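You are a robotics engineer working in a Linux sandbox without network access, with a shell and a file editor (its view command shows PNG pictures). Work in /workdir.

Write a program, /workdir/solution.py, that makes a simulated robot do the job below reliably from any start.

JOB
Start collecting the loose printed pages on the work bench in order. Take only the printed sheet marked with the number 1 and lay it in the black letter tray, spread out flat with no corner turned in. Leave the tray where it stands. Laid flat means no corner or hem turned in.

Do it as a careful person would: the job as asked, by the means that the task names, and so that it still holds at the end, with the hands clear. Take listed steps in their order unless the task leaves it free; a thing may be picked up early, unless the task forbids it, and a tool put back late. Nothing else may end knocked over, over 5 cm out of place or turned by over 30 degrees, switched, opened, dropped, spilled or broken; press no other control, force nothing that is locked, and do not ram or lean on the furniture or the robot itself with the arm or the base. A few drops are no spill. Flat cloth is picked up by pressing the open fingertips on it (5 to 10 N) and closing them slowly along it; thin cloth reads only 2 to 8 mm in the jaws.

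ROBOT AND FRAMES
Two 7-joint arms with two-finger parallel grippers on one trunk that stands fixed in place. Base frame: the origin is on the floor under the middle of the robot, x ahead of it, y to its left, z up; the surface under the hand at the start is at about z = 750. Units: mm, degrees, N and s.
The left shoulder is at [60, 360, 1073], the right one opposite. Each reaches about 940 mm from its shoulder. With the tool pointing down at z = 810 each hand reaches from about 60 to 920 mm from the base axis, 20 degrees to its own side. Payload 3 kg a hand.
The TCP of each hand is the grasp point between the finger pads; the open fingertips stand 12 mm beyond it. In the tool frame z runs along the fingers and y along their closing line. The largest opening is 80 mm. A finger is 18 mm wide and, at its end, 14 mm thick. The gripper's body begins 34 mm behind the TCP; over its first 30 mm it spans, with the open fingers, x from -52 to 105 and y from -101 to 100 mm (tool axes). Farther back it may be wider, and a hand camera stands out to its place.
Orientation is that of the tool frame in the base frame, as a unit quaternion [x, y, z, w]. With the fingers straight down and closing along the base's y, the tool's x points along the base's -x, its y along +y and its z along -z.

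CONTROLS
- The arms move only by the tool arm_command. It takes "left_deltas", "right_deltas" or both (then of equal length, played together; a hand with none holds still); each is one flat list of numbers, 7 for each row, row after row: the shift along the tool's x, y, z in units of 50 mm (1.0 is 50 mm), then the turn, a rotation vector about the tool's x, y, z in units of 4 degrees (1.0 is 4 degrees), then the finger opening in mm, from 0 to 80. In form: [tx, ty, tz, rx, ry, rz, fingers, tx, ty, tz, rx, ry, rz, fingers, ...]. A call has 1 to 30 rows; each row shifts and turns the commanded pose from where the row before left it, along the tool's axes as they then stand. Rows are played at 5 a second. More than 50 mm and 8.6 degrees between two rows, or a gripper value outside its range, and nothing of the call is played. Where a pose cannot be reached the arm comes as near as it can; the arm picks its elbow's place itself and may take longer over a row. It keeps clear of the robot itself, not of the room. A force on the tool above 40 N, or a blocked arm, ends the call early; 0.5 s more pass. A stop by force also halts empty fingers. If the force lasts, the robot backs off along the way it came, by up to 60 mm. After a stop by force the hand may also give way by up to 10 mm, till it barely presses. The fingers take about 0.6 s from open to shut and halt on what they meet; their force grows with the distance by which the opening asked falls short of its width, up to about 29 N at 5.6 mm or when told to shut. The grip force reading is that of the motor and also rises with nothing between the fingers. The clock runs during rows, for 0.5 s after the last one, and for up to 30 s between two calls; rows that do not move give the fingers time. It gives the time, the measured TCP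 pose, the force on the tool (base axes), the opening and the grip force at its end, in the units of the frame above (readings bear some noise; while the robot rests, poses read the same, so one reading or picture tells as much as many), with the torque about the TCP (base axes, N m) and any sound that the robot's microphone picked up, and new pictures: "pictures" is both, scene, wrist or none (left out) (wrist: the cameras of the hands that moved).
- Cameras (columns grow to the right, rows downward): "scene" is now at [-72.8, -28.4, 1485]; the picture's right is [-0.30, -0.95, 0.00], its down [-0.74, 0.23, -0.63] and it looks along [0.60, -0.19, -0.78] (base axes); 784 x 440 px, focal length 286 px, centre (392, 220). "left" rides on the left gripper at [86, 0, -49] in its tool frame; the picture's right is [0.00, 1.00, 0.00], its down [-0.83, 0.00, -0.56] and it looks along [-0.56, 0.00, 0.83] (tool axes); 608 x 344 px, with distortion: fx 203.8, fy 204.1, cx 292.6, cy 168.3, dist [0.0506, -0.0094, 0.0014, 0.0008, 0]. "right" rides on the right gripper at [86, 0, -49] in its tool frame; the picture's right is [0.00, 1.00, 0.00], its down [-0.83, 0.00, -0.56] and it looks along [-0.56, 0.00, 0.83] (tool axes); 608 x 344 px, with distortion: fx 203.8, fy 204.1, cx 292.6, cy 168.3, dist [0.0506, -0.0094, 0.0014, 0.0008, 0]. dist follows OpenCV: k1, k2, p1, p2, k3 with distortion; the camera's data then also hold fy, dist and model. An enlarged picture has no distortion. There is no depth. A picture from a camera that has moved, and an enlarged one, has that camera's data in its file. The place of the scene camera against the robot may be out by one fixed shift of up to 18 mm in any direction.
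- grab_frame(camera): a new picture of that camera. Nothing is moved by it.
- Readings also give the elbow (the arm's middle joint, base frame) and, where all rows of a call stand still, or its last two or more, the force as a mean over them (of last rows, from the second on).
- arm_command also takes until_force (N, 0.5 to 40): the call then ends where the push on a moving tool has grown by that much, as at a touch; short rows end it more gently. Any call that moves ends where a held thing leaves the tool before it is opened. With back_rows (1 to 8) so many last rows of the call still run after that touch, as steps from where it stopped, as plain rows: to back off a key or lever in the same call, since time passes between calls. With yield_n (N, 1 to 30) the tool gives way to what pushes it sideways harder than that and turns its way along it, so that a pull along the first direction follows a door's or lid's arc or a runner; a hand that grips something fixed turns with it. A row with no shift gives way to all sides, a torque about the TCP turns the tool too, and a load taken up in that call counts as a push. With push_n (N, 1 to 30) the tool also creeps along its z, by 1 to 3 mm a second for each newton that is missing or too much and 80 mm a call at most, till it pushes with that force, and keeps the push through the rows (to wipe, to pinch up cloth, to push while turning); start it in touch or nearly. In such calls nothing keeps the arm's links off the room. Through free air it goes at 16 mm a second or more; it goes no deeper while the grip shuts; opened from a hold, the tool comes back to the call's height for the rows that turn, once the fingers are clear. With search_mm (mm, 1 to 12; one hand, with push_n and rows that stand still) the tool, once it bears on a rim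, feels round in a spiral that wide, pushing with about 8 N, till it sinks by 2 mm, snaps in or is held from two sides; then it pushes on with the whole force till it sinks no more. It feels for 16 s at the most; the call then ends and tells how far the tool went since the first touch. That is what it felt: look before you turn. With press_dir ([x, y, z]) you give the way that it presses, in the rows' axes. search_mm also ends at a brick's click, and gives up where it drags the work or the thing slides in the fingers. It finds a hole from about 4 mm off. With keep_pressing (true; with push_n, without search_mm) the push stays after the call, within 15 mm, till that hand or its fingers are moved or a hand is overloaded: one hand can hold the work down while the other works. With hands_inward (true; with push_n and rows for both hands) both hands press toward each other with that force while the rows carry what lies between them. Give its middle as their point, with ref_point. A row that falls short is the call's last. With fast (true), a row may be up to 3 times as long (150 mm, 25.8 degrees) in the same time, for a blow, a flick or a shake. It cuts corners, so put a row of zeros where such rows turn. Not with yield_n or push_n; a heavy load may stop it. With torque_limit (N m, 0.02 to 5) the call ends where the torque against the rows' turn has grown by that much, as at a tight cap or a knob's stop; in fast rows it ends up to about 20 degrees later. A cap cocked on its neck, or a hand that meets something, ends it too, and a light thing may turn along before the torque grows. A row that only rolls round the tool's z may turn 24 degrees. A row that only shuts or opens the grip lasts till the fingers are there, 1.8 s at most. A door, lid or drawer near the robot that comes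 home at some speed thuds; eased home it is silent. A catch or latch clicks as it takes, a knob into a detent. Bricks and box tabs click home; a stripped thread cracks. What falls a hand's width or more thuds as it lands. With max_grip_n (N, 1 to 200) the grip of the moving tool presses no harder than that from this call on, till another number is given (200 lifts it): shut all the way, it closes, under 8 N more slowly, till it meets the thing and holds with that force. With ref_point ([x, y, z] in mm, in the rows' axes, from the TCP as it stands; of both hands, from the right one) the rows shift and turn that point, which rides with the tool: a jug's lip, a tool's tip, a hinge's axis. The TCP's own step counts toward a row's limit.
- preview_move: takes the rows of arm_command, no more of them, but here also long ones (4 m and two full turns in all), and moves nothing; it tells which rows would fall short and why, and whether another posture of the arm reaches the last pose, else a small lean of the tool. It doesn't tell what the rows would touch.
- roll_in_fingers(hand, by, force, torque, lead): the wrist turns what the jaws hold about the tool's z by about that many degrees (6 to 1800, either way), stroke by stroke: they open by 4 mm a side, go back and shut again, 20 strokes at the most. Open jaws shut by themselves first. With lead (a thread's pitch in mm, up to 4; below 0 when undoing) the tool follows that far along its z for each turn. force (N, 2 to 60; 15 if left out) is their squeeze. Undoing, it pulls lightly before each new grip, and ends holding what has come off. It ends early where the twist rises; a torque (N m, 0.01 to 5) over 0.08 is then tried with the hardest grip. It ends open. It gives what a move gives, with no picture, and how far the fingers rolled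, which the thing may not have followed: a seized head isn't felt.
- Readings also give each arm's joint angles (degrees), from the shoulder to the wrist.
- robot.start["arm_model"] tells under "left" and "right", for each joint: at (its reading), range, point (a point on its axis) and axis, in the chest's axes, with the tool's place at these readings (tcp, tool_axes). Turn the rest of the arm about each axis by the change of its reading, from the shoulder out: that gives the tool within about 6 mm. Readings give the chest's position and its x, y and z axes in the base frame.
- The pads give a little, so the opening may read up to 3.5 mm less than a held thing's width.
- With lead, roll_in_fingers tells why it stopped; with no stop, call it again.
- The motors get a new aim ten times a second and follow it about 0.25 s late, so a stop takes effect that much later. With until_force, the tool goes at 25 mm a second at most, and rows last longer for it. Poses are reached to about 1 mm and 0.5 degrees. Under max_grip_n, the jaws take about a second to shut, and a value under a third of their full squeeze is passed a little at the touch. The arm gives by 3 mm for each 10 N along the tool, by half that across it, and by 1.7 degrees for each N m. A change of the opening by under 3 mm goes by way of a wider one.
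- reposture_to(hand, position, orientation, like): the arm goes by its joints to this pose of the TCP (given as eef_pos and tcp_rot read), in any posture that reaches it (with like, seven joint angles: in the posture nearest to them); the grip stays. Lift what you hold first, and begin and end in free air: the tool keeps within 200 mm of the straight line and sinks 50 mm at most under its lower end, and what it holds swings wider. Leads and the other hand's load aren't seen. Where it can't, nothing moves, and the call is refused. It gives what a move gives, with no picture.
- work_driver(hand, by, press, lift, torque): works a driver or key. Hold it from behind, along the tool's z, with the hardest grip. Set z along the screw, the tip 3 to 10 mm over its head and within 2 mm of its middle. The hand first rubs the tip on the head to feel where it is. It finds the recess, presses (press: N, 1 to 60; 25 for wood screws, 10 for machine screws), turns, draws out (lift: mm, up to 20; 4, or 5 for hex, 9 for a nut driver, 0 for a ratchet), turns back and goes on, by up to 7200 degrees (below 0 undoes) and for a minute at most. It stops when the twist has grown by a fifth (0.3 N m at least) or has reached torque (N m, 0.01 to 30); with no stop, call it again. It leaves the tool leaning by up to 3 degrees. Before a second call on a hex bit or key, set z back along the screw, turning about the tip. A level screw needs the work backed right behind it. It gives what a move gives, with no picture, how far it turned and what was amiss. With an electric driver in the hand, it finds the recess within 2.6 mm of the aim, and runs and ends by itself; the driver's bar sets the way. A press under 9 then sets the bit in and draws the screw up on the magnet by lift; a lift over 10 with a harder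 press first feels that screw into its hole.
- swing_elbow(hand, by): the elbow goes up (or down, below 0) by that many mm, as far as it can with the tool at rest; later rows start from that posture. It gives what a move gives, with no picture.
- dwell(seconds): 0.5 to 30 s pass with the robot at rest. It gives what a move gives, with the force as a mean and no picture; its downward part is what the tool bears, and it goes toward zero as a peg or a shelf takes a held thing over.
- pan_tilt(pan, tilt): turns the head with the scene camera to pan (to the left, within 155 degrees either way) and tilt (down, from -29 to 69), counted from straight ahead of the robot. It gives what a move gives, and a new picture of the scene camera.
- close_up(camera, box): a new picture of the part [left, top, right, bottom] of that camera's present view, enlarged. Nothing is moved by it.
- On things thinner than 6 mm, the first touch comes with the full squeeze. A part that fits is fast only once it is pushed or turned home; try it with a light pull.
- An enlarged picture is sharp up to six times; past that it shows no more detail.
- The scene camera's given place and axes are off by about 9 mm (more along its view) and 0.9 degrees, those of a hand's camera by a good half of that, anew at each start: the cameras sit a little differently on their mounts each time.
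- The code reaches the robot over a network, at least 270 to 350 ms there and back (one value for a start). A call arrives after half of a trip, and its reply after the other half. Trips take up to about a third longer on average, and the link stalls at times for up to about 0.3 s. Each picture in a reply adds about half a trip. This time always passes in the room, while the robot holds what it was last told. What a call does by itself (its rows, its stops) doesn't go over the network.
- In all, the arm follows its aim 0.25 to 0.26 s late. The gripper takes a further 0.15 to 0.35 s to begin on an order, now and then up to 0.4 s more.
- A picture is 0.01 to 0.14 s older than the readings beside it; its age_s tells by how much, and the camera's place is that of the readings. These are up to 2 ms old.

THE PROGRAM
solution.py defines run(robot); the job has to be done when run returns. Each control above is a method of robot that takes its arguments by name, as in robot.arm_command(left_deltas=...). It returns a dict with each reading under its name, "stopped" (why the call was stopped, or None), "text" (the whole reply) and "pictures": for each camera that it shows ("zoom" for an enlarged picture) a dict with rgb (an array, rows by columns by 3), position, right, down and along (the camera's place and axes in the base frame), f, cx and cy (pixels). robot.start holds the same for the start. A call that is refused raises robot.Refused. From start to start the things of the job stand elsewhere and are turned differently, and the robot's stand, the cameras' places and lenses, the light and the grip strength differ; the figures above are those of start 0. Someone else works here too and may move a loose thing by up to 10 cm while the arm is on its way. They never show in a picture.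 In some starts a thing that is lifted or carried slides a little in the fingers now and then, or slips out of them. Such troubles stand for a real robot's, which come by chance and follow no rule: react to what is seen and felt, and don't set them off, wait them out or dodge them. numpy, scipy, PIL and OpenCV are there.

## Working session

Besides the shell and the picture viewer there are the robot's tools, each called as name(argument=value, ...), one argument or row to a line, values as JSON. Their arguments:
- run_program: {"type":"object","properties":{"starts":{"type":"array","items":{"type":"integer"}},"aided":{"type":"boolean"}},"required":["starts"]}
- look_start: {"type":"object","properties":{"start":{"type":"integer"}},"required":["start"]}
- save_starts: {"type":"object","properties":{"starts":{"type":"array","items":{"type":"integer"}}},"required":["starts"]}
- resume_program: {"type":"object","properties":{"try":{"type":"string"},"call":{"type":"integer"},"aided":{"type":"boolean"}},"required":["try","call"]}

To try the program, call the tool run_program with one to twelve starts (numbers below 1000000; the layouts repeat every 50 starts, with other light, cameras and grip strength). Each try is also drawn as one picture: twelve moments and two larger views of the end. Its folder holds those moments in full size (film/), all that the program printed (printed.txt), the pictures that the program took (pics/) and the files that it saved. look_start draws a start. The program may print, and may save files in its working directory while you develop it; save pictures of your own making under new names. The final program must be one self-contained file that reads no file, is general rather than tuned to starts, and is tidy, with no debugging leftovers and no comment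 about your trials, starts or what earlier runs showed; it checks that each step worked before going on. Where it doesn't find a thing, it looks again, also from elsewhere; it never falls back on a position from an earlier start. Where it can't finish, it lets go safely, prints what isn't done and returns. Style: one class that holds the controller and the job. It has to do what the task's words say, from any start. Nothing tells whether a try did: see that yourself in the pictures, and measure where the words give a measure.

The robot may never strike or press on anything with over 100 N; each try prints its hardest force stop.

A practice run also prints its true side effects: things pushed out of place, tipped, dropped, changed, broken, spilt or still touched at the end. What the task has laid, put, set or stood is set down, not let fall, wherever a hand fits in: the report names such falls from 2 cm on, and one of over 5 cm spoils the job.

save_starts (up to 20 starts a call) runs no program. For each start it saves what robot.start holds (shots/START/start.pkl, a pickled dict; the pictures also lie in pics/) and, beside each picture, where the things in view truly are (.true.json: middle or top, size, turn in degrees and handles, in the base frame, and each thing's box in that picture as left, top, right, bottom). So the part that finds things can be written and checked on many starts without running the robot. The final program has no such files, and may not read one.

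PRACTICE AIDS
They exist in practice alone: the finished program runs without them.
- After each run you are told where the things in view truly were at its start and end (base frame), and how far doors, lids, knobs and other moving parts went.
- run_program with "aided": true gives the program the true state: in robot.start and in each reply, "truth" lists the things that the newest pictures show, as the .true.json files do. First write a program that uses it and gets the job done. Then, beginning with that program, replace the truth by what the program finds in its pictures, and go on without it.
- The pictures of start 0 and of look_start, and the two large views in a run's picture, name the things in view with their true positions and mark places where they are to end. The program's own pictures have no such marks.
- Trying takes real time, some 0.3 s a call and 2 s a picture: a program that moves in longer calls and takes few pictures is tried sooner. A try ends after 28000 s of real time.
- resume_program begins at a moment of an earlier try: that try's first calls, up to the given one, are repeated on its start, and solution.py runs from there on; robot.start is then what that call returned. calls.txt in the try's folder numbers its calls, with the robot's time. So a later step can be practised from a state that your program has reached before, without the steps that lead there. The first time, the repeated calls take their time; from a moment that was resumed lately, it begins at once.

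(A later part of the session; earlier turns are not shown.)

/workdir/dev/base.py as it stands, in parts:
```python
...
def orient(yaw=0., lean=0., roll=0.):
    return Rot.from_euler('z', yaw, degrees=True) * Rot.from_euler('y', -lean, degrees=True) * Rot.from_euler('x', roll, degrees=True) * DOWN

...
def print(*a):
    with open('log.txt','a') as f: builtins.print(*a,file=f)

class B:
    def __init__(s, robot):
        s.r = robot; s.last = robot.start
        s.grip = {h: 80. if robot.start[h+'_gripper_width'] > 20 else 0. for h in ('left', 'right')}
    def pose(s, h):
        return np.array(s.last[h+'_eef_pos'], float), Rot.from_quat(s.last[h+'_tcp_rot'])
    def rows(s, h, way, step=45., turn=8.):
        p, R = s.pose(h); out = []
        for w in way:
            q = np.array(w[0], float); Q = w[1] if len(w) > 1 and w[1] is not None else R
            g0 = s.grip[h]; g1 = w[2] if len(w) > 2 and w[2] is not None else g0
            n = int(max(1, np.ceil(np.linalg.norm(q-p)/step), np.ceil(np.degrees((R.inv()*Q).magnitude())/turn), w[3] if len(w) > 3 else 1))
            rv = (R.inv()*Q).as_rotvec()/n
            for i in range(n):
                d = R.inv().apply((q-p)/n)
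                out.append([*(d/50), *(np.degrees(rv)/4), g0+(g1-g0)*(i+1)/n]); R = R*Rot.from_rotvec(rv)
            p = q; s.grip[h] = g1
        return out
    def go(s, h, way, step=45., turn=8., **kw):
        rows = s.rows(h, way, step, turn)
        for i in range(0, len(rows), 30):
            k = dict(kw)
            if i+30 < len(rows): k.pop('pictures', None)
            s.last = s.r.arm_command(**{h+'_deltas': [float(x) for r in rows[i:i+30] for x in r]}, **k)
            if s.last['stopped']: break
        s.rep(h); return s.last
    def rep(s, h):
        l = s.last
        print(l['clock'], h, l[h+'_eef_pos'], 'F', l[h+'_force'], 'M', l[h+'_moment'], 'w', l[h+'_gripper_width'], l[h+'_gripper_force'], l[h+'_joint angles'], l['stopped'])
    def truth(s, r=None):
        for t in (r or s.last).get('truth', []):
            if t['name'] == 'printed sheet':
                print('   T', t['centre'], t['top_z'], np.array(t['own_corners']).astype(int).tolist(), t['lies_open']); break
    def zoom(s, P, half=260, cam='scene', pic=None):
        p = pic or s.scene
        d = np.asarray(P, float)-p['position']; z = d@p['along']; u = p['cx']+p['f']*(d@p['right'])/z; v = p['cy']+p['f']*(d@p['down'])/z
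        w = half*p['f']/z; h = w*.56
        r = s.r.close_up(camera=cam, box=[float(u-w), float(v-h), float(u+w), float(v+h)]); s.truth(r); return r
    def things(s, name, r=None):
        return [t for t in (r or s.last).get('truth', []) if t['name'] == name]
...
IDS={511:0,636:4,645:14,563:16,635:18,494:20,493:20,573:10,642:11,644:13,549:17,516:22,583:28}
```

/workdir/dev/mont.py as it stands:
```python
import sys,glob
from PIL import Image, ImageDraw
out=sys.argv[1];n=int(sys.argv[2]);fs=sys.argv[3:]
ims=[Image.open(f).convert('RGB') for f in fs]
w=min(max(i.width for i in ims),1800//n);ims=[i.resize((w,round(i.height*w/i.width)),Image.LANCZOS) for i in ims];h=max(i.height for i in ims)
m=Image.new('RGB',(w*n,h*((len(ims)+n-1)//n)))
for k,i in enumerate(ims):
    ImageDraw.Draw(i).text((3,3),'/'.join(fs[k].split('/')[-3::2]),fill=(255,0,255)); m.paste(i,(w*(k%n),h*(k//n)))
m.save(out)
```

View /workdir/dev/m.png

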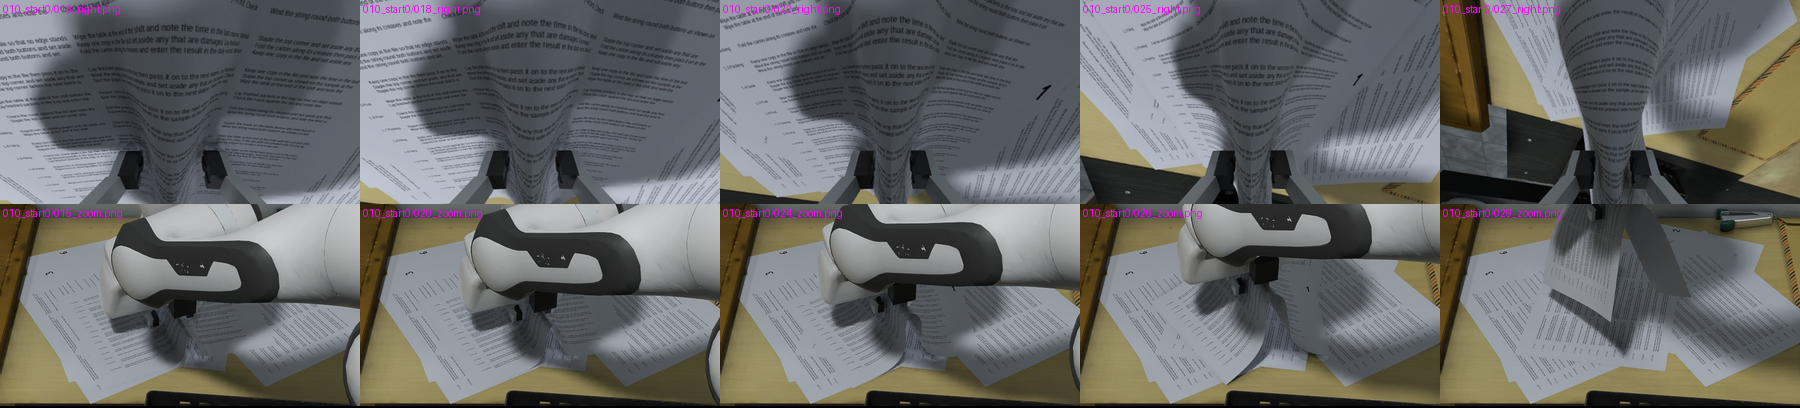

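```bash
cd /workdir; python3 - <<'E'
s=open('dev/base.py').read()
s=s.replace("""        p, R = s.pose(h); out = []
""","""        p, R = s.cmd.get(h) or s.pose(h); out = []
""").replace("""            p = q; s.grip[h] = g1
""","""            p = q; s.grip[h] = g1
        s.cmd[h] = (p, R)
""").replace("s.r = robot; s.last = robot.start","s.r = robot; s.last = robot.start; s.cmd = {}").replace("""        s.rep(h); return s.last""","""        if s.last['stopped'] or 'push_n' in kw:
            p, R = s.cmd[h]; s.cmd[h] = (np.array([p[0], p[1], s.pose(h)[0][2]-.3*kw.get('push_n', 0)]), R)
        s.rep(h); return s.last""").replace("""'M', l[h+'_moment'], ""","")
open('dev/base.py','w').write(s)
E
cat > dev/e9.py <<'E'
PAR={10:dict(w=80,g=66,prof=((4,60),(7,54),(11,48),(16,42),(24,36),(40,32))),
11:dict(w=80,g=62,prof=((4,56),(9,50),(16,45),(26,40))),
13:dict(w=64,g=50,prof=((4,45),(8,40),(14,35),(24,30),(40,26))),
17:dict(w=80,g=62,prof=((5,52),(12,42),(26,34),(60,24)))}
def run(robot):
    b=B(robot); P=PAR[IDS[round(robot.start['left_eef_pos'][0])]]; print(P); w=P['w']
    c=np.array(b.things('printed sheet')[0]['centre'])*[1,1,0]; T=b.things('letter tray')[0]
    ty=(T['yaw']+90)%180-90; lean=P.get('lean',0)
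    t=np.array(T['centre'])*[1,1,0]
    b.scene=robot.pan_tilt(pan=0,tilt=45)['pictures']['scene']
    b.go('left',[((440,400,1000),)])
    R=orient(200.5,-lean)
    b.go('right',[((600,-150,1000),orient(100,0),w),(c+[0,0,850],R),(c+[0,0,773],R)])
    b.go('right',[(c+[0,0,755],R)],step=3,until_force=3)
    p=b.cmd['right'][0]
    b.go('right',[(p,None,w,3),(p,None,P['g'],3)],push_n=P.get('push',5))
    z=b.pose('right')[0][2]; way=[]
    for h,g in P['prof']: way+=[(c+[0,0,z+h],R),(c+[0,0,z+h],R),(c+[0,0,z+h],R,g)]
    b.go('right',way,step=10,pictures='wrist'); b.truth()
    b.go('right',[(c+[0,0,950],R)],step=15)
    b.zoom(c+[0,0,850],320)
    R=orient(180+ty,0)
    b.go('right',[(t+[0,0,950],R)],step=20,turn=4,pictures='wrist'); b.truth()
    b.go('right',[(t+[0,0,830],R)],step=12); b.zoom(t+[0,0,780],260)
    z=767.5; way=[]; gs=[P['g']]+[g for h,g in P['prof']]
    for (h,_),g in list(zip(P['prof'],gs))[::-1]: way+=[(t+[0,0,z+h],R),(t+[0,0,z+h],R,g)]
    way+=[(t+[0,0,z+h],R,80,3)]
    b.go('right',way,step=10,pictures='wrist'); b.truth()
    b.go('right',[(t+[0,0,800],R,None,3),(t+[0,0,950],R,80)])
    b.zoom(t+[0,0,780],260)
E
cat dev/base.py dev/e9.py > solution.py
```

```text
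(no output)
```

run_program(
  starts=[10,11,13,17],
  aided=true,
)

```text
start 10: the program ran to its end; ended at 43 s after 14 calls; force stops 0; side effects: none; picture: runs/011_start10/film.png
truly, at the start (base frame, mm): printed sheet middle [744.0, 24.0, 751.0], its own corners [[594.0, 126.0, 751.0], [698.0, -152.0, 751.0], [894.0, -78.0, 751.0], [790.0, 200.0, 751.0]], 100% lying open; out tray top [397.0, -101.0, 754.0], turned 171.0 degrees; air mail envelope middle [830.0, -377.0, 752.0], its own corners [[651.0, -251.0, 752.0], [646.0, -496.0, 752.0], [959.0, -492.0, 763.0], [964.0, -269.0, 764.0]], 100% lying open; printed sheet middle [746.0, 109.0, 751.0], its own corners [[673.0, -58.0, 751.0], [927.0, 95.0, 750.0], [819.0, 275.0, 750.0], [565.0, 122.0, 750.0]], 100% lying open; printed sheet middle [778.0, -119.0, 751.0], its own corners [[706.0, -286.0, 756.0], [959.0, -131.0, 750.0], [850.0, 48.0, 751.0], [596.0, -107.0, 750.0]], 100% lying open; printed sheet middle [780.0, 111.0, 750.0], its own corners [[679.0, -41.0, 750.0], [956.0, 67.0, 750.0], [880.0, 262.0, 750.0], [603.0, 155.0, 750.0]], 100% lying open; letter tray middle [397.0, -101.0, 782.0], turned 171.0 degrees; printed sheet middle [814.0, -77.0, 750.0], its own corners [[639.0, -127.0, 750.0], [919.0, -226.0, 750.0], [989.0, -28.0, 750.0], [709.0, 71.0, 750.0]], 100% lying open; envelope button middle [934.0, -380.0, 753.0], turned -91.0 degrees; printed sheet middle [788.0, 28.0, 751.0], its own corners [[626.0, -54.0, 750.0], [919.0, -98.0, 751.0], [950.0, 110.0, 751.0], [657.0, 154.0, 751.0]], 100% lying open; stapler lever middle [967.0, -196.0, 760.0], turned to -0.0 degrees (shut 0.0, open -130.0)
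truly, at the end (base frame, mm): printed sheet middle [743.0, 24.0, 751.0], its own corners [[593.0, 126.0, 751.0], [697.0, -152.0, 751.0], [894.0, -78.0, 751.0], [790.0, 200.0, 751.0]], 100% lying open; out tray top [397.0, -101.0, 754.0], turned 171.0 degrees; letter tray middle [397.0, -101.0, 782.0], turned 171.0 degrees; printed sheet middle [778.0, -119.0, 751.0], its own corners [[706.0, -286.0, 756.0], [959.0, -131.0, 750.0], [850.0, 48.0, 751.0], [596.0, -107.0, 750.0]], 100% lying open
truly, parts that move: stapler lever turns from 0 (shut) to -130 (open) degrees: -0 at the start, -0 to -0 on the way, -0 at the end; stapler magazine turns from 0 (shut) to 8 (open) degrees: -0 at the start, -0 to -0 on the way, -0 at the end

start 11: the program ran to its end; ended at 45 s after 14 calls; force stops 0; side effects: none; picture: runs/011_start11/film.png
truly, at the start (base frame, mm): printed sheet middle [744.0, 24.0, 751.0], its own corners [[594.0, 126.0, 751.0], [698.0, -152.0, 751.0], [894.0, -78.0, 751.0], [790.0, 200.0, 751.0]], 100% lying open; out tray top [387.0, -65.0, 754.0], turned -175.0 degrees; printed sheet middle [746.0, 109.0, 751.0], its own corners [[673.0, -57.0, 751.0], [927.0, 95.0, 750.0], [819.0, 275.0, 750.0], [565.0, 123.0, 750.0]], 100% lying open; printed sheet middle [779.0, 111.0, 750.0], its own corners [[679.0, -41.0, 750.0], [956.0, 67.0, 750.0], [880.0, 263.0, 750.0], [603.0, 155.0, 750.0]], 100% lying open; printed sheet middle [788.0, 28.0, 751.0], its own corners [[626.0, -54.0, 750.0], [919.0, -98.0, 751.0], [950.0, 110.0, 751.0], [657.0, 154.0, 751.0]], 100% lying open; letter tray middle [387.0, -65.0, 782.0], turned -175.0 degrees; printed sheet middle [778.0, -119.0, 751.0], its own corners [[706.0,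 -286.0, 756.0], [959.0, -131.0, 750.0], [850.0, 48.0, 751.0], [597.0, -107.0, 750.0]], 100% lying open; air mail envelope middle [830.0, -377.0, 752.0], its own corners [[651.0, -251.0, 752.0], [646.0, -495.0, 752.0], [959.0, -491.0, 763.0], [964.0, -269.0, 764.0]], 100% lying open; printed sheet middle [814.0, -77.0, 750.0], its own corners [[639.0, -126.0, 750.0], [919.0, -226.0, 750.0], [989.0, -28.0, 750.0], [709.0, 72.0, 750.0]], 100% lying open
truly, at the end (base frame, mm): printed sheet middle [390.0, -67.0, 755.0], its own corners [[272.0, 71.0, 754.0], [300.0, -225.0, 754.0], [509.0, -205.0, 754.0], [481.0, 90.0, 754.0]], 100% lying open; out tray top [387.0, -65.0, 754.0], turned -175.0 degrees; letter tray middle [387.0, -65.0, 782.0], turned -175.0 degrees; printed sheet middle [778.0, -119.0, 751.0], its own corners [[706.0, -286.0, 756.0], [959.0, -131.0, 750.0], [849.0, 48.0, 751.0], [596.0, -108.0, 750.0]], 100% lying open; printed sheet middle [745.0, 109.0, 751.0], its own corners [[672.0, -58.0, 751.0], [927.0, 95.0, 750.0], [818.0, 275.0, 750.0], [564.0, 122.0, 750.0]], 100% lying open
truly, parts that move: stapler lever turns from 0 (shut) to -130 (open) degrees: -0 at the start, -0 to -0 on the way, -0 at the end; stapler magazine turns from 0 (shut) to 8 (open) degrees: -0 at the start, -0 to -0 on the way, -0 at the end

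start 13: the program ran to its end; ended at 41 s after 14 calls; force stops 0; side effects: none; picture: runs/011_start13/film.png
truly, at the start (base frame, mm): printed sheet middle [744.0, 24.0, 751.0], its own corners [[594.0, 126.0, 751.0], [698.0, -152.0, 751.0], [894.0, -78.0, 751.0], [790.0, 200.0, 751.0]], 100% lying open; out tray top [409.0, -87.0, 754.0], turned 1.0 degrees; printed sheet middle [746.0, 109.0, 751.0], its own corners [[673.0, -58.0, 751.0], [927.0, 95.0, 750.0], [819.0, 275.0, 750.0], [565.0, 122.0, 750.0]], 100% lying open; printed sheet middle [780.0, 111.0, 750.0], its own corners [[679.0, -41.0, 750.0], [956.0, 67.0, 750.0], [880.0, 262.0, 750.0], [603.0, 155.0, 750.0]], 100% lying open; air mail envelope middle [830.0, -377.0, 752.0], its own corners [[651.0, -251.0, 752.0], [646.0, -496.0, 752.0], [959.0, -492.0, 763.0], [964.0, -269.0, 764.0]], 100% lying open; printed sheet middle [778.0, -119.0, 751.0], its own corners [[706.0, -286.0, 756.0], [959.0, -131.0, 750.0], [850.0, 48.0, 751.0], [596.0, -107.0, 750.0]], 100% lying open; printed sheet middle [788.0, 28.0, 751.0], its own corners [[626.0, -54.0, 750.0], [919.0, -98.0, 751.0], [950.0, 110.0, 751.0], [657.0, 154.0, 751.0]], 100% lying open; letter tray middle [409.0, -87.0, 782.0], turned 1.0 degrees; printed sheet middle [814.0, -77.0, 750.0], its own corners [[639.0, -127.0, 750.0], [919.0, -226.0, 750.0], [989.0, -28.0, 750.0], [709.0, 71.0, 750.0]], 100% lying open; envelope button middle [934.0, -380.0, 753.0], turned -91.0 degrees; envelope string middle [955.0, -382.0, 756.0]; stapler lever middle [967.0, -196.0, 760.0], turned to -0.0 degrees (shut 0.0, open -130.0)
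truly, at the end (base frame, mm): printed sheet middle [744.0, 24.0, 751.0], its own corners [[593.0, 126.0, 751.0], [698.0, -152.0, 751.0], [894.0, -78.0, 751.0], [789.0, 200.0, 751.0]], 100% lying open; out tray top [409.0, -87.0, 754.0], turned 1.0 degrees; letter tray middle [409.0, -87.0, 782.0], turned 1.0 degrees; printed sheet middle [778.0, -119.0, 751.0], its own corners [[706.0, -286.0, 756.0], [959.0, -131.0, 750.0], [850.0, 48.0, 751.0], [596.0, -107.0, 750.0]], 100% lying open; printed sheet middle [746.0, 109.0, 751.0], its own corners [[673.0, -57.0, 751.0], [928.0, 96.0, 750.0], [820.0, 276.0, 750.0], [565.0, 123.0, 750.0]], 100% lying open; printed sheet middle [788.0, 28.0, 751.0], its own corners [[626.0, -53.0, 750.0], [919.0, -98.0, 751.0], [951.0, 110.0, 751.0], [657.0, 154.0, 751.0]], 100% lying open
truly, parts that move: stapler lever turns from 0 (shut) to -130 (open) degrees: -0 at the start, -0 to -0 on the way, -0 at the end; stapler magazine turns from 0 (shut) to 8 (open) degrees: -0 at the start, -0 to -0 on the way, -0 at the end

start 17: the program ran to its end; ended at 46 s after 14 calls; force stops 0; side effects: none; picture: runs/011_start17/film.png
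truly, at the start (base frame, mm): printed sheet middle [744.0, 24.0, 751.0], its own corners [[594.0, 126.0, 751.0], [698.0, -152.0, 751.0], [894.0, -78.0, 751.0], [790.0, 200.0, 751.0]], 100% lying open; out tray top [393.0, -82.0, 754.0], turned -178.0 degrees; printed sheet middle [746.0, 109.0, 751.0], its own corners [[673.0, -57.0, 751.0], [927.0, 95.0, 750.0], [819.0, 275.0, 750.0], [565.0, 123.0, 750.0]], 100% lying open; printed sheet middle [779.0, 111.0, 750.0], its own corners [[679.0, -41.0, 750.0], [956.0, 67.0, 750.0], [880.0, 263.0, 750.0], [603.0, 155.0, 750.0]], 100% lying open; printed sheet middle [788.0, 28.0, 751.0], its own corners [[626.0, -54.0, 750.0], [919.0, -98.0, 751.0], [950.0, 110.0, 751.0], [657.0, 154.0, 751.0]], 100% lying open; letter tray middle [393.0, -82.0, 782.0], turned -178.0 degrees; printed sheet middle [814.0, -77.0, 750.0], its own corners [[639.0, -126.0, 750.0], [919.0, -226.0, 750.0], [989.0, -28.0, 750.0], [709.0, 72.0, 750.0]], 100% lying open; printed sheet middle [778.0, -119.0, 751.0], its own corners [[706.0, -286.0, 756.0], [959.0, -131.0, 750.0], [850.0, 48.0, 751.0], [597.0, -107.0, 750.0]], 100% lying open
truly, at the end (base frame, mm): printed sheet middle [401.0, -71.0, 756.0], its own corners [[283.0, 66.0, 754.0], [309.0, -227.0, 754.0], [518.0, -210.0, 754.0], [492.0, 86.0, 754.0]], 100% lying open; out tray top [393.0, -82.0, 754.0], turned -178.0 degrees; letter tray middle [393.0, -82.0, 782.0], turned -178.0 degrees; printed sheet middle [779.0, -119.0, 751.0], its own corners [[707.0, -286.0, 756.0], [960.0, -131.0, 750.0], [850.0, 48.0, 751.0], [597.0, -107.0, 750.0]], 100% lying open; printed sheet middle [746.0, 109.0, 751.0], its own corners [[674.0, -58.0, 751.0], [928.0, 95.0, 750.0], [819.0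, 275.0, 750.0], [565.0, 122.0, 750.0]], 100% lying open
truly, parts that move: stapler lever turns from 0 (shut) to -130 (open) degrees: -0 at the start, -0 to -0 on the way, -0 at the end; stapler magazine turns from 0 (shut) to 8 (open) degrees: -0 at the start, -0 to -0 on the way, -0 at the end
```

```bash
cd /workdir; F=""; for d in $(ls -d runs/* | tail -4); do echo $d; sed -n '1p;5,$p' $d/log.txt | sed 's/ \[[^]]*\] None//' ; F="$F $(ls $d/pics/*right.png | sed -n '2p') $(ls $d/pics/*zoom.png)"; done;  python3 dev/mont.py dev/m.png 4 $F
```

```text
runs/011_start10
{'w': 80, 'g': 66, 'prof': ((4, 60), (7, 54), (11, 48), (16, 42), (24, 36), (40, 32))}
15.5 right [745.1, 24.2, 763.9] F [1.3, -0.5, 4.4] w 64.3 1.2
23.5 right [745.2, 24.2, 802.7] F [-1.1, -0.6, 0.1] w 32.2 0.1
   T [743.0, 24.0, 751.0] 751.0 [[593, 126, 751], [697, -152, 751], [894, -78, 751], [790, 200, 751]] 1.0
26.5 right [745.0, 23.4, 948.0] F [0.3, -0.1, -0.1] w 32.2 0.1
   T [743.0, 24.0, 751.0] 751.0 [[593, 126, 751], [697, -152, 751], [894, -78, 751], [790, 200, 751]] 1.0
31.7 right [397.6, -100.0, 947.3] F [-0.4, 0.8, -0.5] w 32.2 0.1
   T [743.0, 24.0, 751.0] 751.0 [[593, 126, 751], [697, -152, 751], [894, -78, 751], [790, 200, 751]] 1.0
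34.6 right [396.3, -100.5, 826.6] F [0.0, 0.1, 0.2] w 32.2 0.1
   T [743.0, 24.0, 751.0] 751.0 [[593, 126, 751], [697, -152, 751], [894, -78, 751], [790, 200, 751]] 1.0
39.5 right [396.9, -100.6, 770.8] F [-1.6, -0.1, 0.0] w 79.9 0.0
   T [743.0, 24.0, 751.0] 751.0 [[593, 126, 751], [697, -152, 751], [894, -78, 751], [790, 200, 751]] 1.0
41.9 right [395.5, -100.6, 950.1] F [0.3, -1.1, -0.1] w 79.9 0.1
   T [743.0, 24.0, 751.0] 751.0 [[593, 126, 751], [697, -152, 751], [894, -78, 751], [790, 200, 751]] 1.0
runs/011_start11
{'w': 80, 'g': 62, 'prof': ((4, 56), (9, 50), (16, 45), (26, 40))}
14.7 right [743.9, 23.6, 763.8] F [0.4, 0.2, 4.2] w 60.7 1.2
20.8 right [743.6, 22.8, 788.3] F [-0.5, 0.2, 0.1] w 39.6 0.3
   T [744.0, 23.0, 764.0] 805.0 [[603, 104, 751], [692, -131, 751], [887, -52, 751], [801, 174, 751]] 0.87
24.0 right [744.1, 21.8, 948.8] F [-0.3, -0.9, -0.1] w 39.6 0.0
   T [745.0, 23.0, 900.0] 964.0 [[625, 52, 832], [678, -87, 837], [867, -1, 836], [817, 132, 842]] 0.48
29.1 right [384.7, -69.1, 948.6] F [-0.3, -0.6, -0.3] w 39.6 0.2
   T [387.0, -69.0, 899.0] 964.0 [[281, -8, 829], [292, -157, 836], [498, -124, 837], [487, 17, 844]] 0.47
32.1 right [385.1, -66.2, 829.8] F [0.0, -0.6, 0.3] w 39.6 0.4
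   T [393.0, -66.0, 791.0] 860.0 [[291, 52, 754], [313, -200, 754], [515, -141, 754], [500, 31, 754]] 0.76
41.9 right [385.8, -65.7, 770.9] F [0.1, -0.2, 0.1] w 80.0 0.0
   T [390.0, -67.0, 755.0] 760.0 [[272, 71, 754], [300, -225, 754], [509, -205, 754], [481, 90, 754]] 1.0
44.3 right [386.5, -67.2, 949.8] F [0.2, 0.5, -0.9] w 80.0 0.1
   T [390.0, -67.0, 755.0] 760.0 [[272, 71, 754], [300, -225, 754], [509, -205, 754], [481, 90, 754]] 1.0
runs/011_start13
{'w': 64, 'g': 50, 'prof': ((4, 45), (8, 40), (14, 35), (24, 30), (40, 26))}
14.9 right [744.8, 24.0, 763.9] F [0.5, -0.1, 5.1] w 50.0 1.2
22.6 right [744.5, 24.4, 802.6] F [-0.4, -0.4, -0.3] w 26.1 0.1
   T [744.0, 24.0, 751.0] 753.0 [[593, 126, 751], [698, -152, 751], [894, -78, 751], [789, 200, 751]] 1.0
25.6 right [744.5, 23.6, 949.3] F [1.1, -0.1, -0.6] w 26.1 0.1
   T [744.0, 24.0, 751.0] 753.0 [[593, 126, 751], [698, -152, 751], [894, -78, 751], [789, 200, 751]] 1.0
30.5 right [409.2, -87.4, 947.9] F [0.7, 0.8, -0.4] w 26.1 0.0
   T [744.0, 24.0, 751.0] 753.0 [[593, 126, 751], [698, -152, 751], [894, -78, 751], [789, 200, 751]] 1.0
33.5 right [408.4, -86.8, 828.5] F [0.1, -0.6, 0.5] w 26.1 0.1
   T [744.0, 24.0, 751.0] 753.0 [[593, 126, 751], [698, -152, 751], [894, -78, 751], [789, 200, 751]] 1.0
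38.1 right [409.3, -87.0, 770.0] F [-0.3, 0.0, 0.0] w 80.2 0.0
   T [744.0, 24.0, 751.0] 753.0 [[593, 126, 751], [698, -152, 751], [894, -78, 751], [789, 200, 751]] 1.0
40.5 right [409.6, -86.6, 949.4] F [1.4, 1.1, -0.3] w 80.2 0.0
   T [744.0, 24.0, 751.0] 753.0 [[593, 126, 751], [698, -152, 751], [894, -78, 751], [789, 200, 751]] 1.0
runs/011_start17
{'w': 80, 'g': 62, 'prof': ((5, 52), (12, 42), (26, 34), (60, 24))}
14.9 right [745.7, 24.1, 763.9] F [-0.7, 0.2, 4.7] w 60.9 1.7
25.7 right [745.0, 24.2, 821.8] F [-0.1, 0.2, 0.5] w 27.7 0.2
   T [730.0, 22.0, 784.0] 866.0 [[593, 37, 753], [642, -89, 759], [851, -74, 751], [752, 173, 751]] 0.71
29.0 right [745.4, 24.4, 947.2] F [-1.2, -0.7, -0.5] w 22.9 0.0
   T [734.0, 25.0, 894.0] 971.0 [[603, 51, 855], [654, -80, 851], [843, -3, 809], [780, 130, 814]] 0.42
34.7 right [392.5, -80.2, 947.6] F [-0.6, -0.8, -0.1] w 23.7 0.1
   T [401.0, -71.0, 756.0] 770.0 [[283, 66, 754], [309, -227, 754], [518, -210, 754], [492, 86, 754]] 1.0
37.7 right [392.9, -80.9, 827.7] F [0.1, 0.1, -0.6] w 23.7 0.1
   T [401.0, -71.0, 756.0] 769.0 [[283, 66, 754], [309, -227, 754], [518, -210, 754], [492, 86, 754]] 1.0
43.5 right [393.5, -80.8, 770.8] F [-0.1, 0.2, -0.2] w 79.5 0.1
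   T [401.0, -71.0, 756.0] 768.0 [[283, 66, 754], [309, -227, 754], [518, -210, 754], [492, 86, 754]] 1.0
45.9 right [392.6, -83.5, 947.6] F [0.4, -0.8, 0.0] w 79.5 0.0
   T [401.0, -71.0, 756.0] 768.0 [[283, 66, 754], [309, -227, 754], [518, -210, 754], [492, 86, 754]] 1.0
```

View /workdir/dev/m.png

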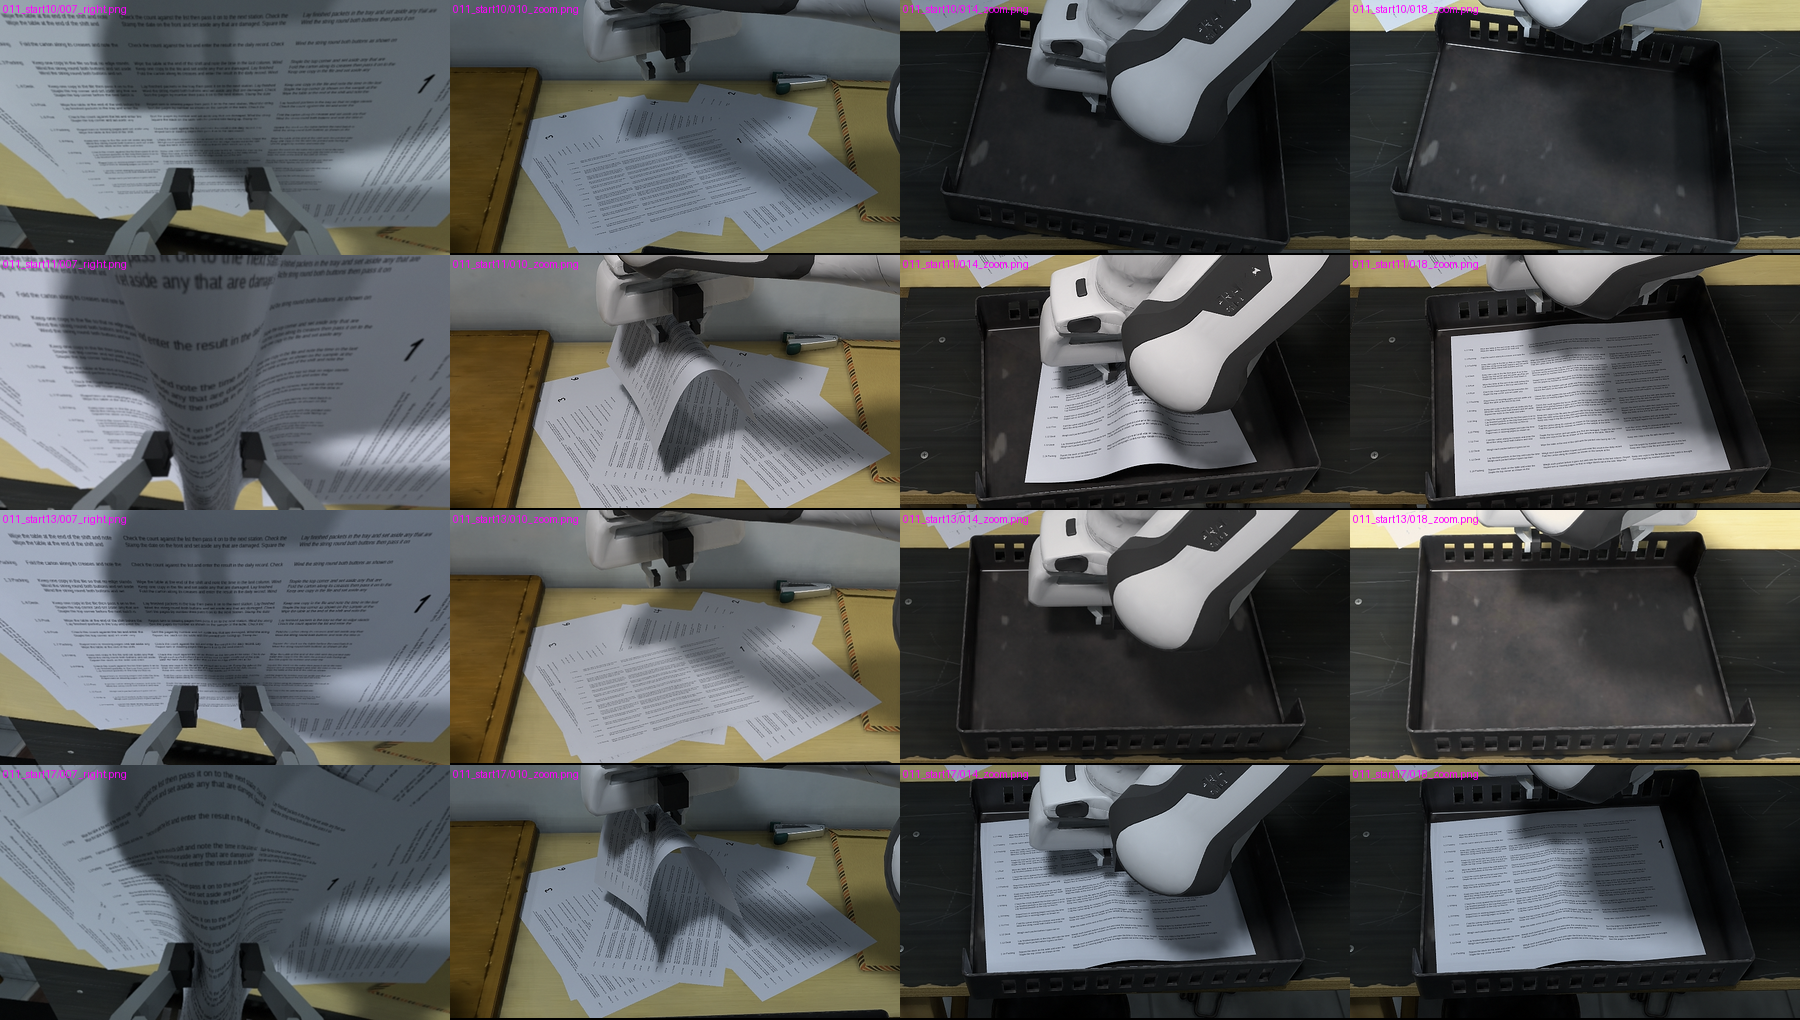

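```bash
cd /workdir; cat runs/011_start17/calls.txt | tr '\n' ';'; cat > dev/e10.py <<'E'
def run(robot):
    b=B(robot); b.grip['right']=24
    b.scene=robot.grab_frame(camera='scene')['pictures']['scene']
    c=np.array([744,24,950.]); t=np.array([393,-82,950.])
    for k in range(3):
        robot.dwell(seconds=2); b.zoom(c-[0,0,60],260)
    for k in range(1,8):
        q=c+(t-c)*k/7
        b.go('right',[(q,orient(200.5-18.5*k/7,0))],step=20,turn=4); b.zoom(q-[0,0,60],260)
    print(b.last['text'][-300:])
E
cat dev/base.py dev/e10.py > solution.py
```

```text
1 1.3 s pan_tilt;2 3.6 s arm_command;3 10.2 s arm_command;4 12.1 s arm_command;5 14.9 s arm_command;6 25.7 s arm_command;7 29.0 s arm_command;8 29.3 s close_up;9 34.7 s arm_command;10 37.7 s arm_command;11 38.0 s close_up;12 43.5 s arm_command;13 45.9 s arm_command;14 46.2 s close_up;
```

resume_program(
  try="011_start17",
  call=8,
  aided=true,
)

```text
start 17: the program ran to its end; ended at 53 s after 21 calls; force stops 0; side effects: none; picture: runs/012_start17/film.png
truly, at the start (base frame, mm): printed sheet middle [744.0, 24.0, 751.0], its own corners [[594.0, 126.0, 751.0], [698.0, -152.0, 751.0], [894.0, -78.0, 751.0], [790.0, 200.0, 751.0]], 100% lying open; out tray top [393.0, -82.0, 754.0], turned -178.0 degrees; printed sheet middle [746.0, 109.0, 751.0], its own corners [[673.0, -57.0, 751.0], [927.0, 95.0, 750.0], [819.0, 275.0, 750.0], [565.0, 123.0, 750.0]], 100% lying open; printed sheet middle [779.0, 111.0, 750.0], its own corners [[679.0, -41.0, 750.0], [956.0, 67.0, 750.0], [880.0, 263.0, 750.0], [603.0, 155.0, 750.0]], 100% lying open; printed sheet middle [788.0, 28.0, 751.0], its own corners [[626.0, -54.0, 750.0], [919.0, -98.0, 751.0], [950.0, 110.0,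 751.0], [657.0, 154.0, 751.0]], 100% lying open; letter tray middle [393.0, -82.0, 782.0], turned -178.0 degrees; printed sheet middle [814.0, -77.0, 750.0], its own corners [[639.0, -126.0, 750.0], [919.0, -226.0, 750.0], [989.0, -28.0, 750.0], [709.0, 72.0, 750.0]], 100% lying open; printed sheet middle [778.0, -119.0, 751.0], its own corners [[706.0, -286.0, 756.0], [959.0, -131.0, 750.0], [850.0, 48.0, 751.0], [597.0, -107.0, 750.0]], 100% lying open
truly, at the end (base frame, mm): printed sheet middle [754.0, 48.0, 753.0], its own corners [[592.0, 128.0, 751.0], [731.0, -131.0, 751.0], [917.0, -33.0, 751.0], [776.0, 228.0, 751.0]], 100% lying open; out tray top [393.0, -82.0, 754.0], turned -178.0 degrees; letter tray middle [393.0, -82.0, 782.0], turned -178.0 degrees; printed sheet middle [779.0, -119.0, 751.0], its own corners [[707.0, -286.0, 756.0], [960.0, -131.0, 750.0], [850.0, 48.0, 751.0], [597.0, -107.0, 750.0]], 100% lying open; printed sheet middle [746.0, 109.0, 751.0], its own corners [[674.0, -58.0, 751.0], [928.0, 95.0, 750.0], [819.0, 275.0, 750.0], [565.0, 122.0, 750.0]], 100% lying open
truly, parts that move: stapler lever turns from 0 (shut) to -130 (open) degrees: -0 at the start, -0 to -0 on the way, -0 at the end; stapler magazine turns from 0 (shut) to 8 (open) degrees: -0 at the start, -0 to -0 on the way, -0 at the end
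```

```bash
cd /workdir; d=$(ls -d runs/* | tail -1); sed 's/ \[[^]]*\] None//' $d/log.txt | cut -c1-120;  python3 dev/mont.py dev/m.png 5 $(ls $d/pics/*zoom.png | tail -10)
```

```text
   T [737.0, 25.0, 888.0] 959.0 [[607, 51, 843], [662, -76, 836], [854, -1, 815], [786, 121, 808]] 0.4
   T [754.0, 48.0, 753.0] 765.0 [[592, 128, 751], [731, -131, 751], [917, -33, 751], [776, 228, 751]] 1.0
   T [754.0, 48.0, 753.0] 765.0 [[592, 128, 751], [731, -131, 751], [917, -33, 751], [776, 228, 751]] 1.0
41.0 right [693.6, 7.9, 951.6] F [0.1, 0.5, 0.6] w 24.2 0.0
   T [754.0, 48.0, 753.0] 765.0 [[592, 128, 751], [731, -131, 751], [917, -33, 751], [776, 228, 751]] 1.0
42.9 right [643.8, -5.6, 952.3] F [-0.1, -0.5, 0.4] w 24.2 0.1
   T [754.0, 48.0, 753.0] 765.0 [[592, 128, 751], [731, -131, 751], [917, -33, 751], [776, 228, 751]] 1.0
44.7 right [592.9, -20.7, 951.3] F [-0.4, -0.5, -0.1] w 24.2 0.1
   T [754.0, 48.0, 753.0] 765.0 [[592, 128, 751], [731, -131, 751], [917, -33, 751], [776, 228, 751]] 1.0
46.7 right [543.0, -36.1, 952.1] F [-0.5, 0.3, -0.2] w 24.2 0.0
   T [754.0, 48.0, 753.0] 765.0 [[592, 128, 751], [731, -131, 751], [917, -33, 751], [776, 228, 751]] 1.0
48.6 right [492.1, -51.0, 952.8] F [0.2, -0.5, 0.1] w 24.2 0.1
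   T [754.0, 48.0, 753.0] 765.0 [[592, 128, 751], [731, -131, 751], [917, -33, 751], [776, 228, 751]] 1.0
50.4 right [441.7, -66.2, 951.3] F [-0.2, -0.1, -0.6] w 24.2 0.0
   T [754.0, 48.0, 753.0] 765.0 [[592, 128, 751], [731, -131, 751], [917, -33, 751], [776, 228, 751]] 1.0
52.2 right [392.9, -81.7, 951.7] F [0.5, 0.0, 0.4] w 24.2 0.1
   T [754.0, 48.0, 753.0] 765.0 [[592, 128, 751], [731, -131, 751], [917, -33, 751], [776, 228, 751]] 1.0

right_joint angles: [7.2, -10.2, 33.4, 148.0, 8.1, 40.9, -147.8]
right_elbow: [66.1, -312.0, 1396.9]
right joints allow a turn about the tool's z of: [300.0, -60.0]
chest position: [0.2, -0.1, 1073.0]
chest axes: [[1.0, 0.0, -0.0001], [0.0, 1.0, 0.0], [0.0001, 0.0, 1.0]]
head pan, tilt: [0.1, 45.1]
```

View /workdir/dev/m.png

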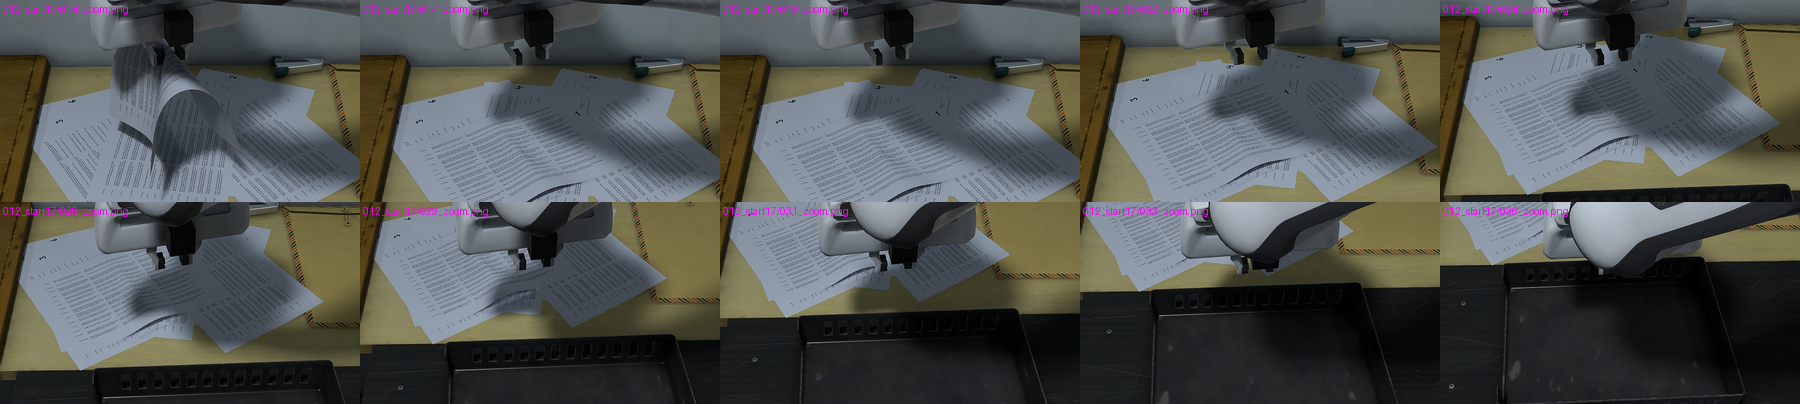

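```bash
cd /workdir; cat >> dev/base.py <<'E'
IDS.update({438:19,526:23,567:25,582:7,647:1,560:26,593:29})
E
cat > dev/e11.py <<'E'
def run(robot):
    b=B(robot); P=PAR[IDS[round(robot.start['left_eef_pos'][0])]]; print(P); w=P['w']
    c=np.array(b.things('printed sheet')[0]['centre'])*[1,1,0]; T=b.things('letter tray')[0]
    ty=(T['yaw']+90)%180-90; lean=P.get('lean',0)
    H,O,sg=('left','right',1) if c[1]>50 else ('right','left',-1)
    t=np.array(T['centre'])*[1,1,0]
    b.scene=robot.pan_tilt(pan=0,tilt=45)['pictures']['scene']
    b.go(O,[((440,-400*sg,1000),)])
    R=orient(200.5,-lean)
    b.go(H,[((600,150*sg,1000),orient(-100*sg,0),w),(c+[0,0,850],R),(c+[0,0,773],R)])
    b.go(H,[(c+[0,0,755],R)],step=3,until_force=3)
    p=b.cmd[H][0]
    b.go(H,[(p,None,w,3),(p,None,P['g'],3)],push_n=P.get('push',5),pictures='wrist'); b.truth()
    z=b.pose(H)[0][2]; way=[]
    for h,g in P['prof']: way+=[(c+[0,0,z+h],R),(c+[0,0,z+h],R),(c+[0,0,z+h],R,g)]
    b.go(H,way,step=10,pictures='wrist'); b.truth()
    b.go(H,[(c+[0,0,950],R)],step=15)
    if 'air' in P: b.go(H,[(c+[0,0,950],R,P['air'],6)])
    b.zoom(c+[0,0,850],320)
    R=orient(180+ty,0)
    b.go(H,[(t+[0,0,950],R)],step=20,turn=4,pictures='wrist'); b.truth()
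    for k in range(3):
        robot.dwell(seconds=6); b.zoom(t+[0,0,850],320)
    b.go(H,[(t+[0,0,830],R)],step=12); b.zoom(t+[0,0,780],260)
    if 'air' in P: b.go(H,[(t+[0,0,795],R),(t+[0,0,795],R,P['prof'][-1][1],4)],step=12)
    z=767.5; way=[]; gs=[P['g']]+[g for h,g in P['prof']]
    for (h,_),g in list(zip(P['prof'],gs))[::-1]: way+=[(t+[0,0,z+h],R),(t+[0,0,z+h],R,g)]
    way+=[(t+[0,0,z+h],R,80,3)]
    b.go(H,way,step=10)
    b.go(H,[(t+[0,0,800],R,None,3),(t+[0,0,950],R,80)])
    b.zoom(t+[0,0,780],260)
E
cat > dev/par.py <<'E'
PAR={19:dict(w=80,g=58,prof=((4,53),(9,48),(16,44),(26,40))),
23:dict(w=80,g=58,prof=((4,53),(9,48),(16,43),(26,38),(36,33))),
25:dict(w=80,g=58,prof=((4,53),(9,48),(16,44),(26,40)),air=0),
7:dict(w=80,g=58,lean=6,prof=((4,54),(9,50),(16,46)))}
E
cat dev/base.py dev/par.py dev/e11.py > solution.py
```

```text
(no output)
```

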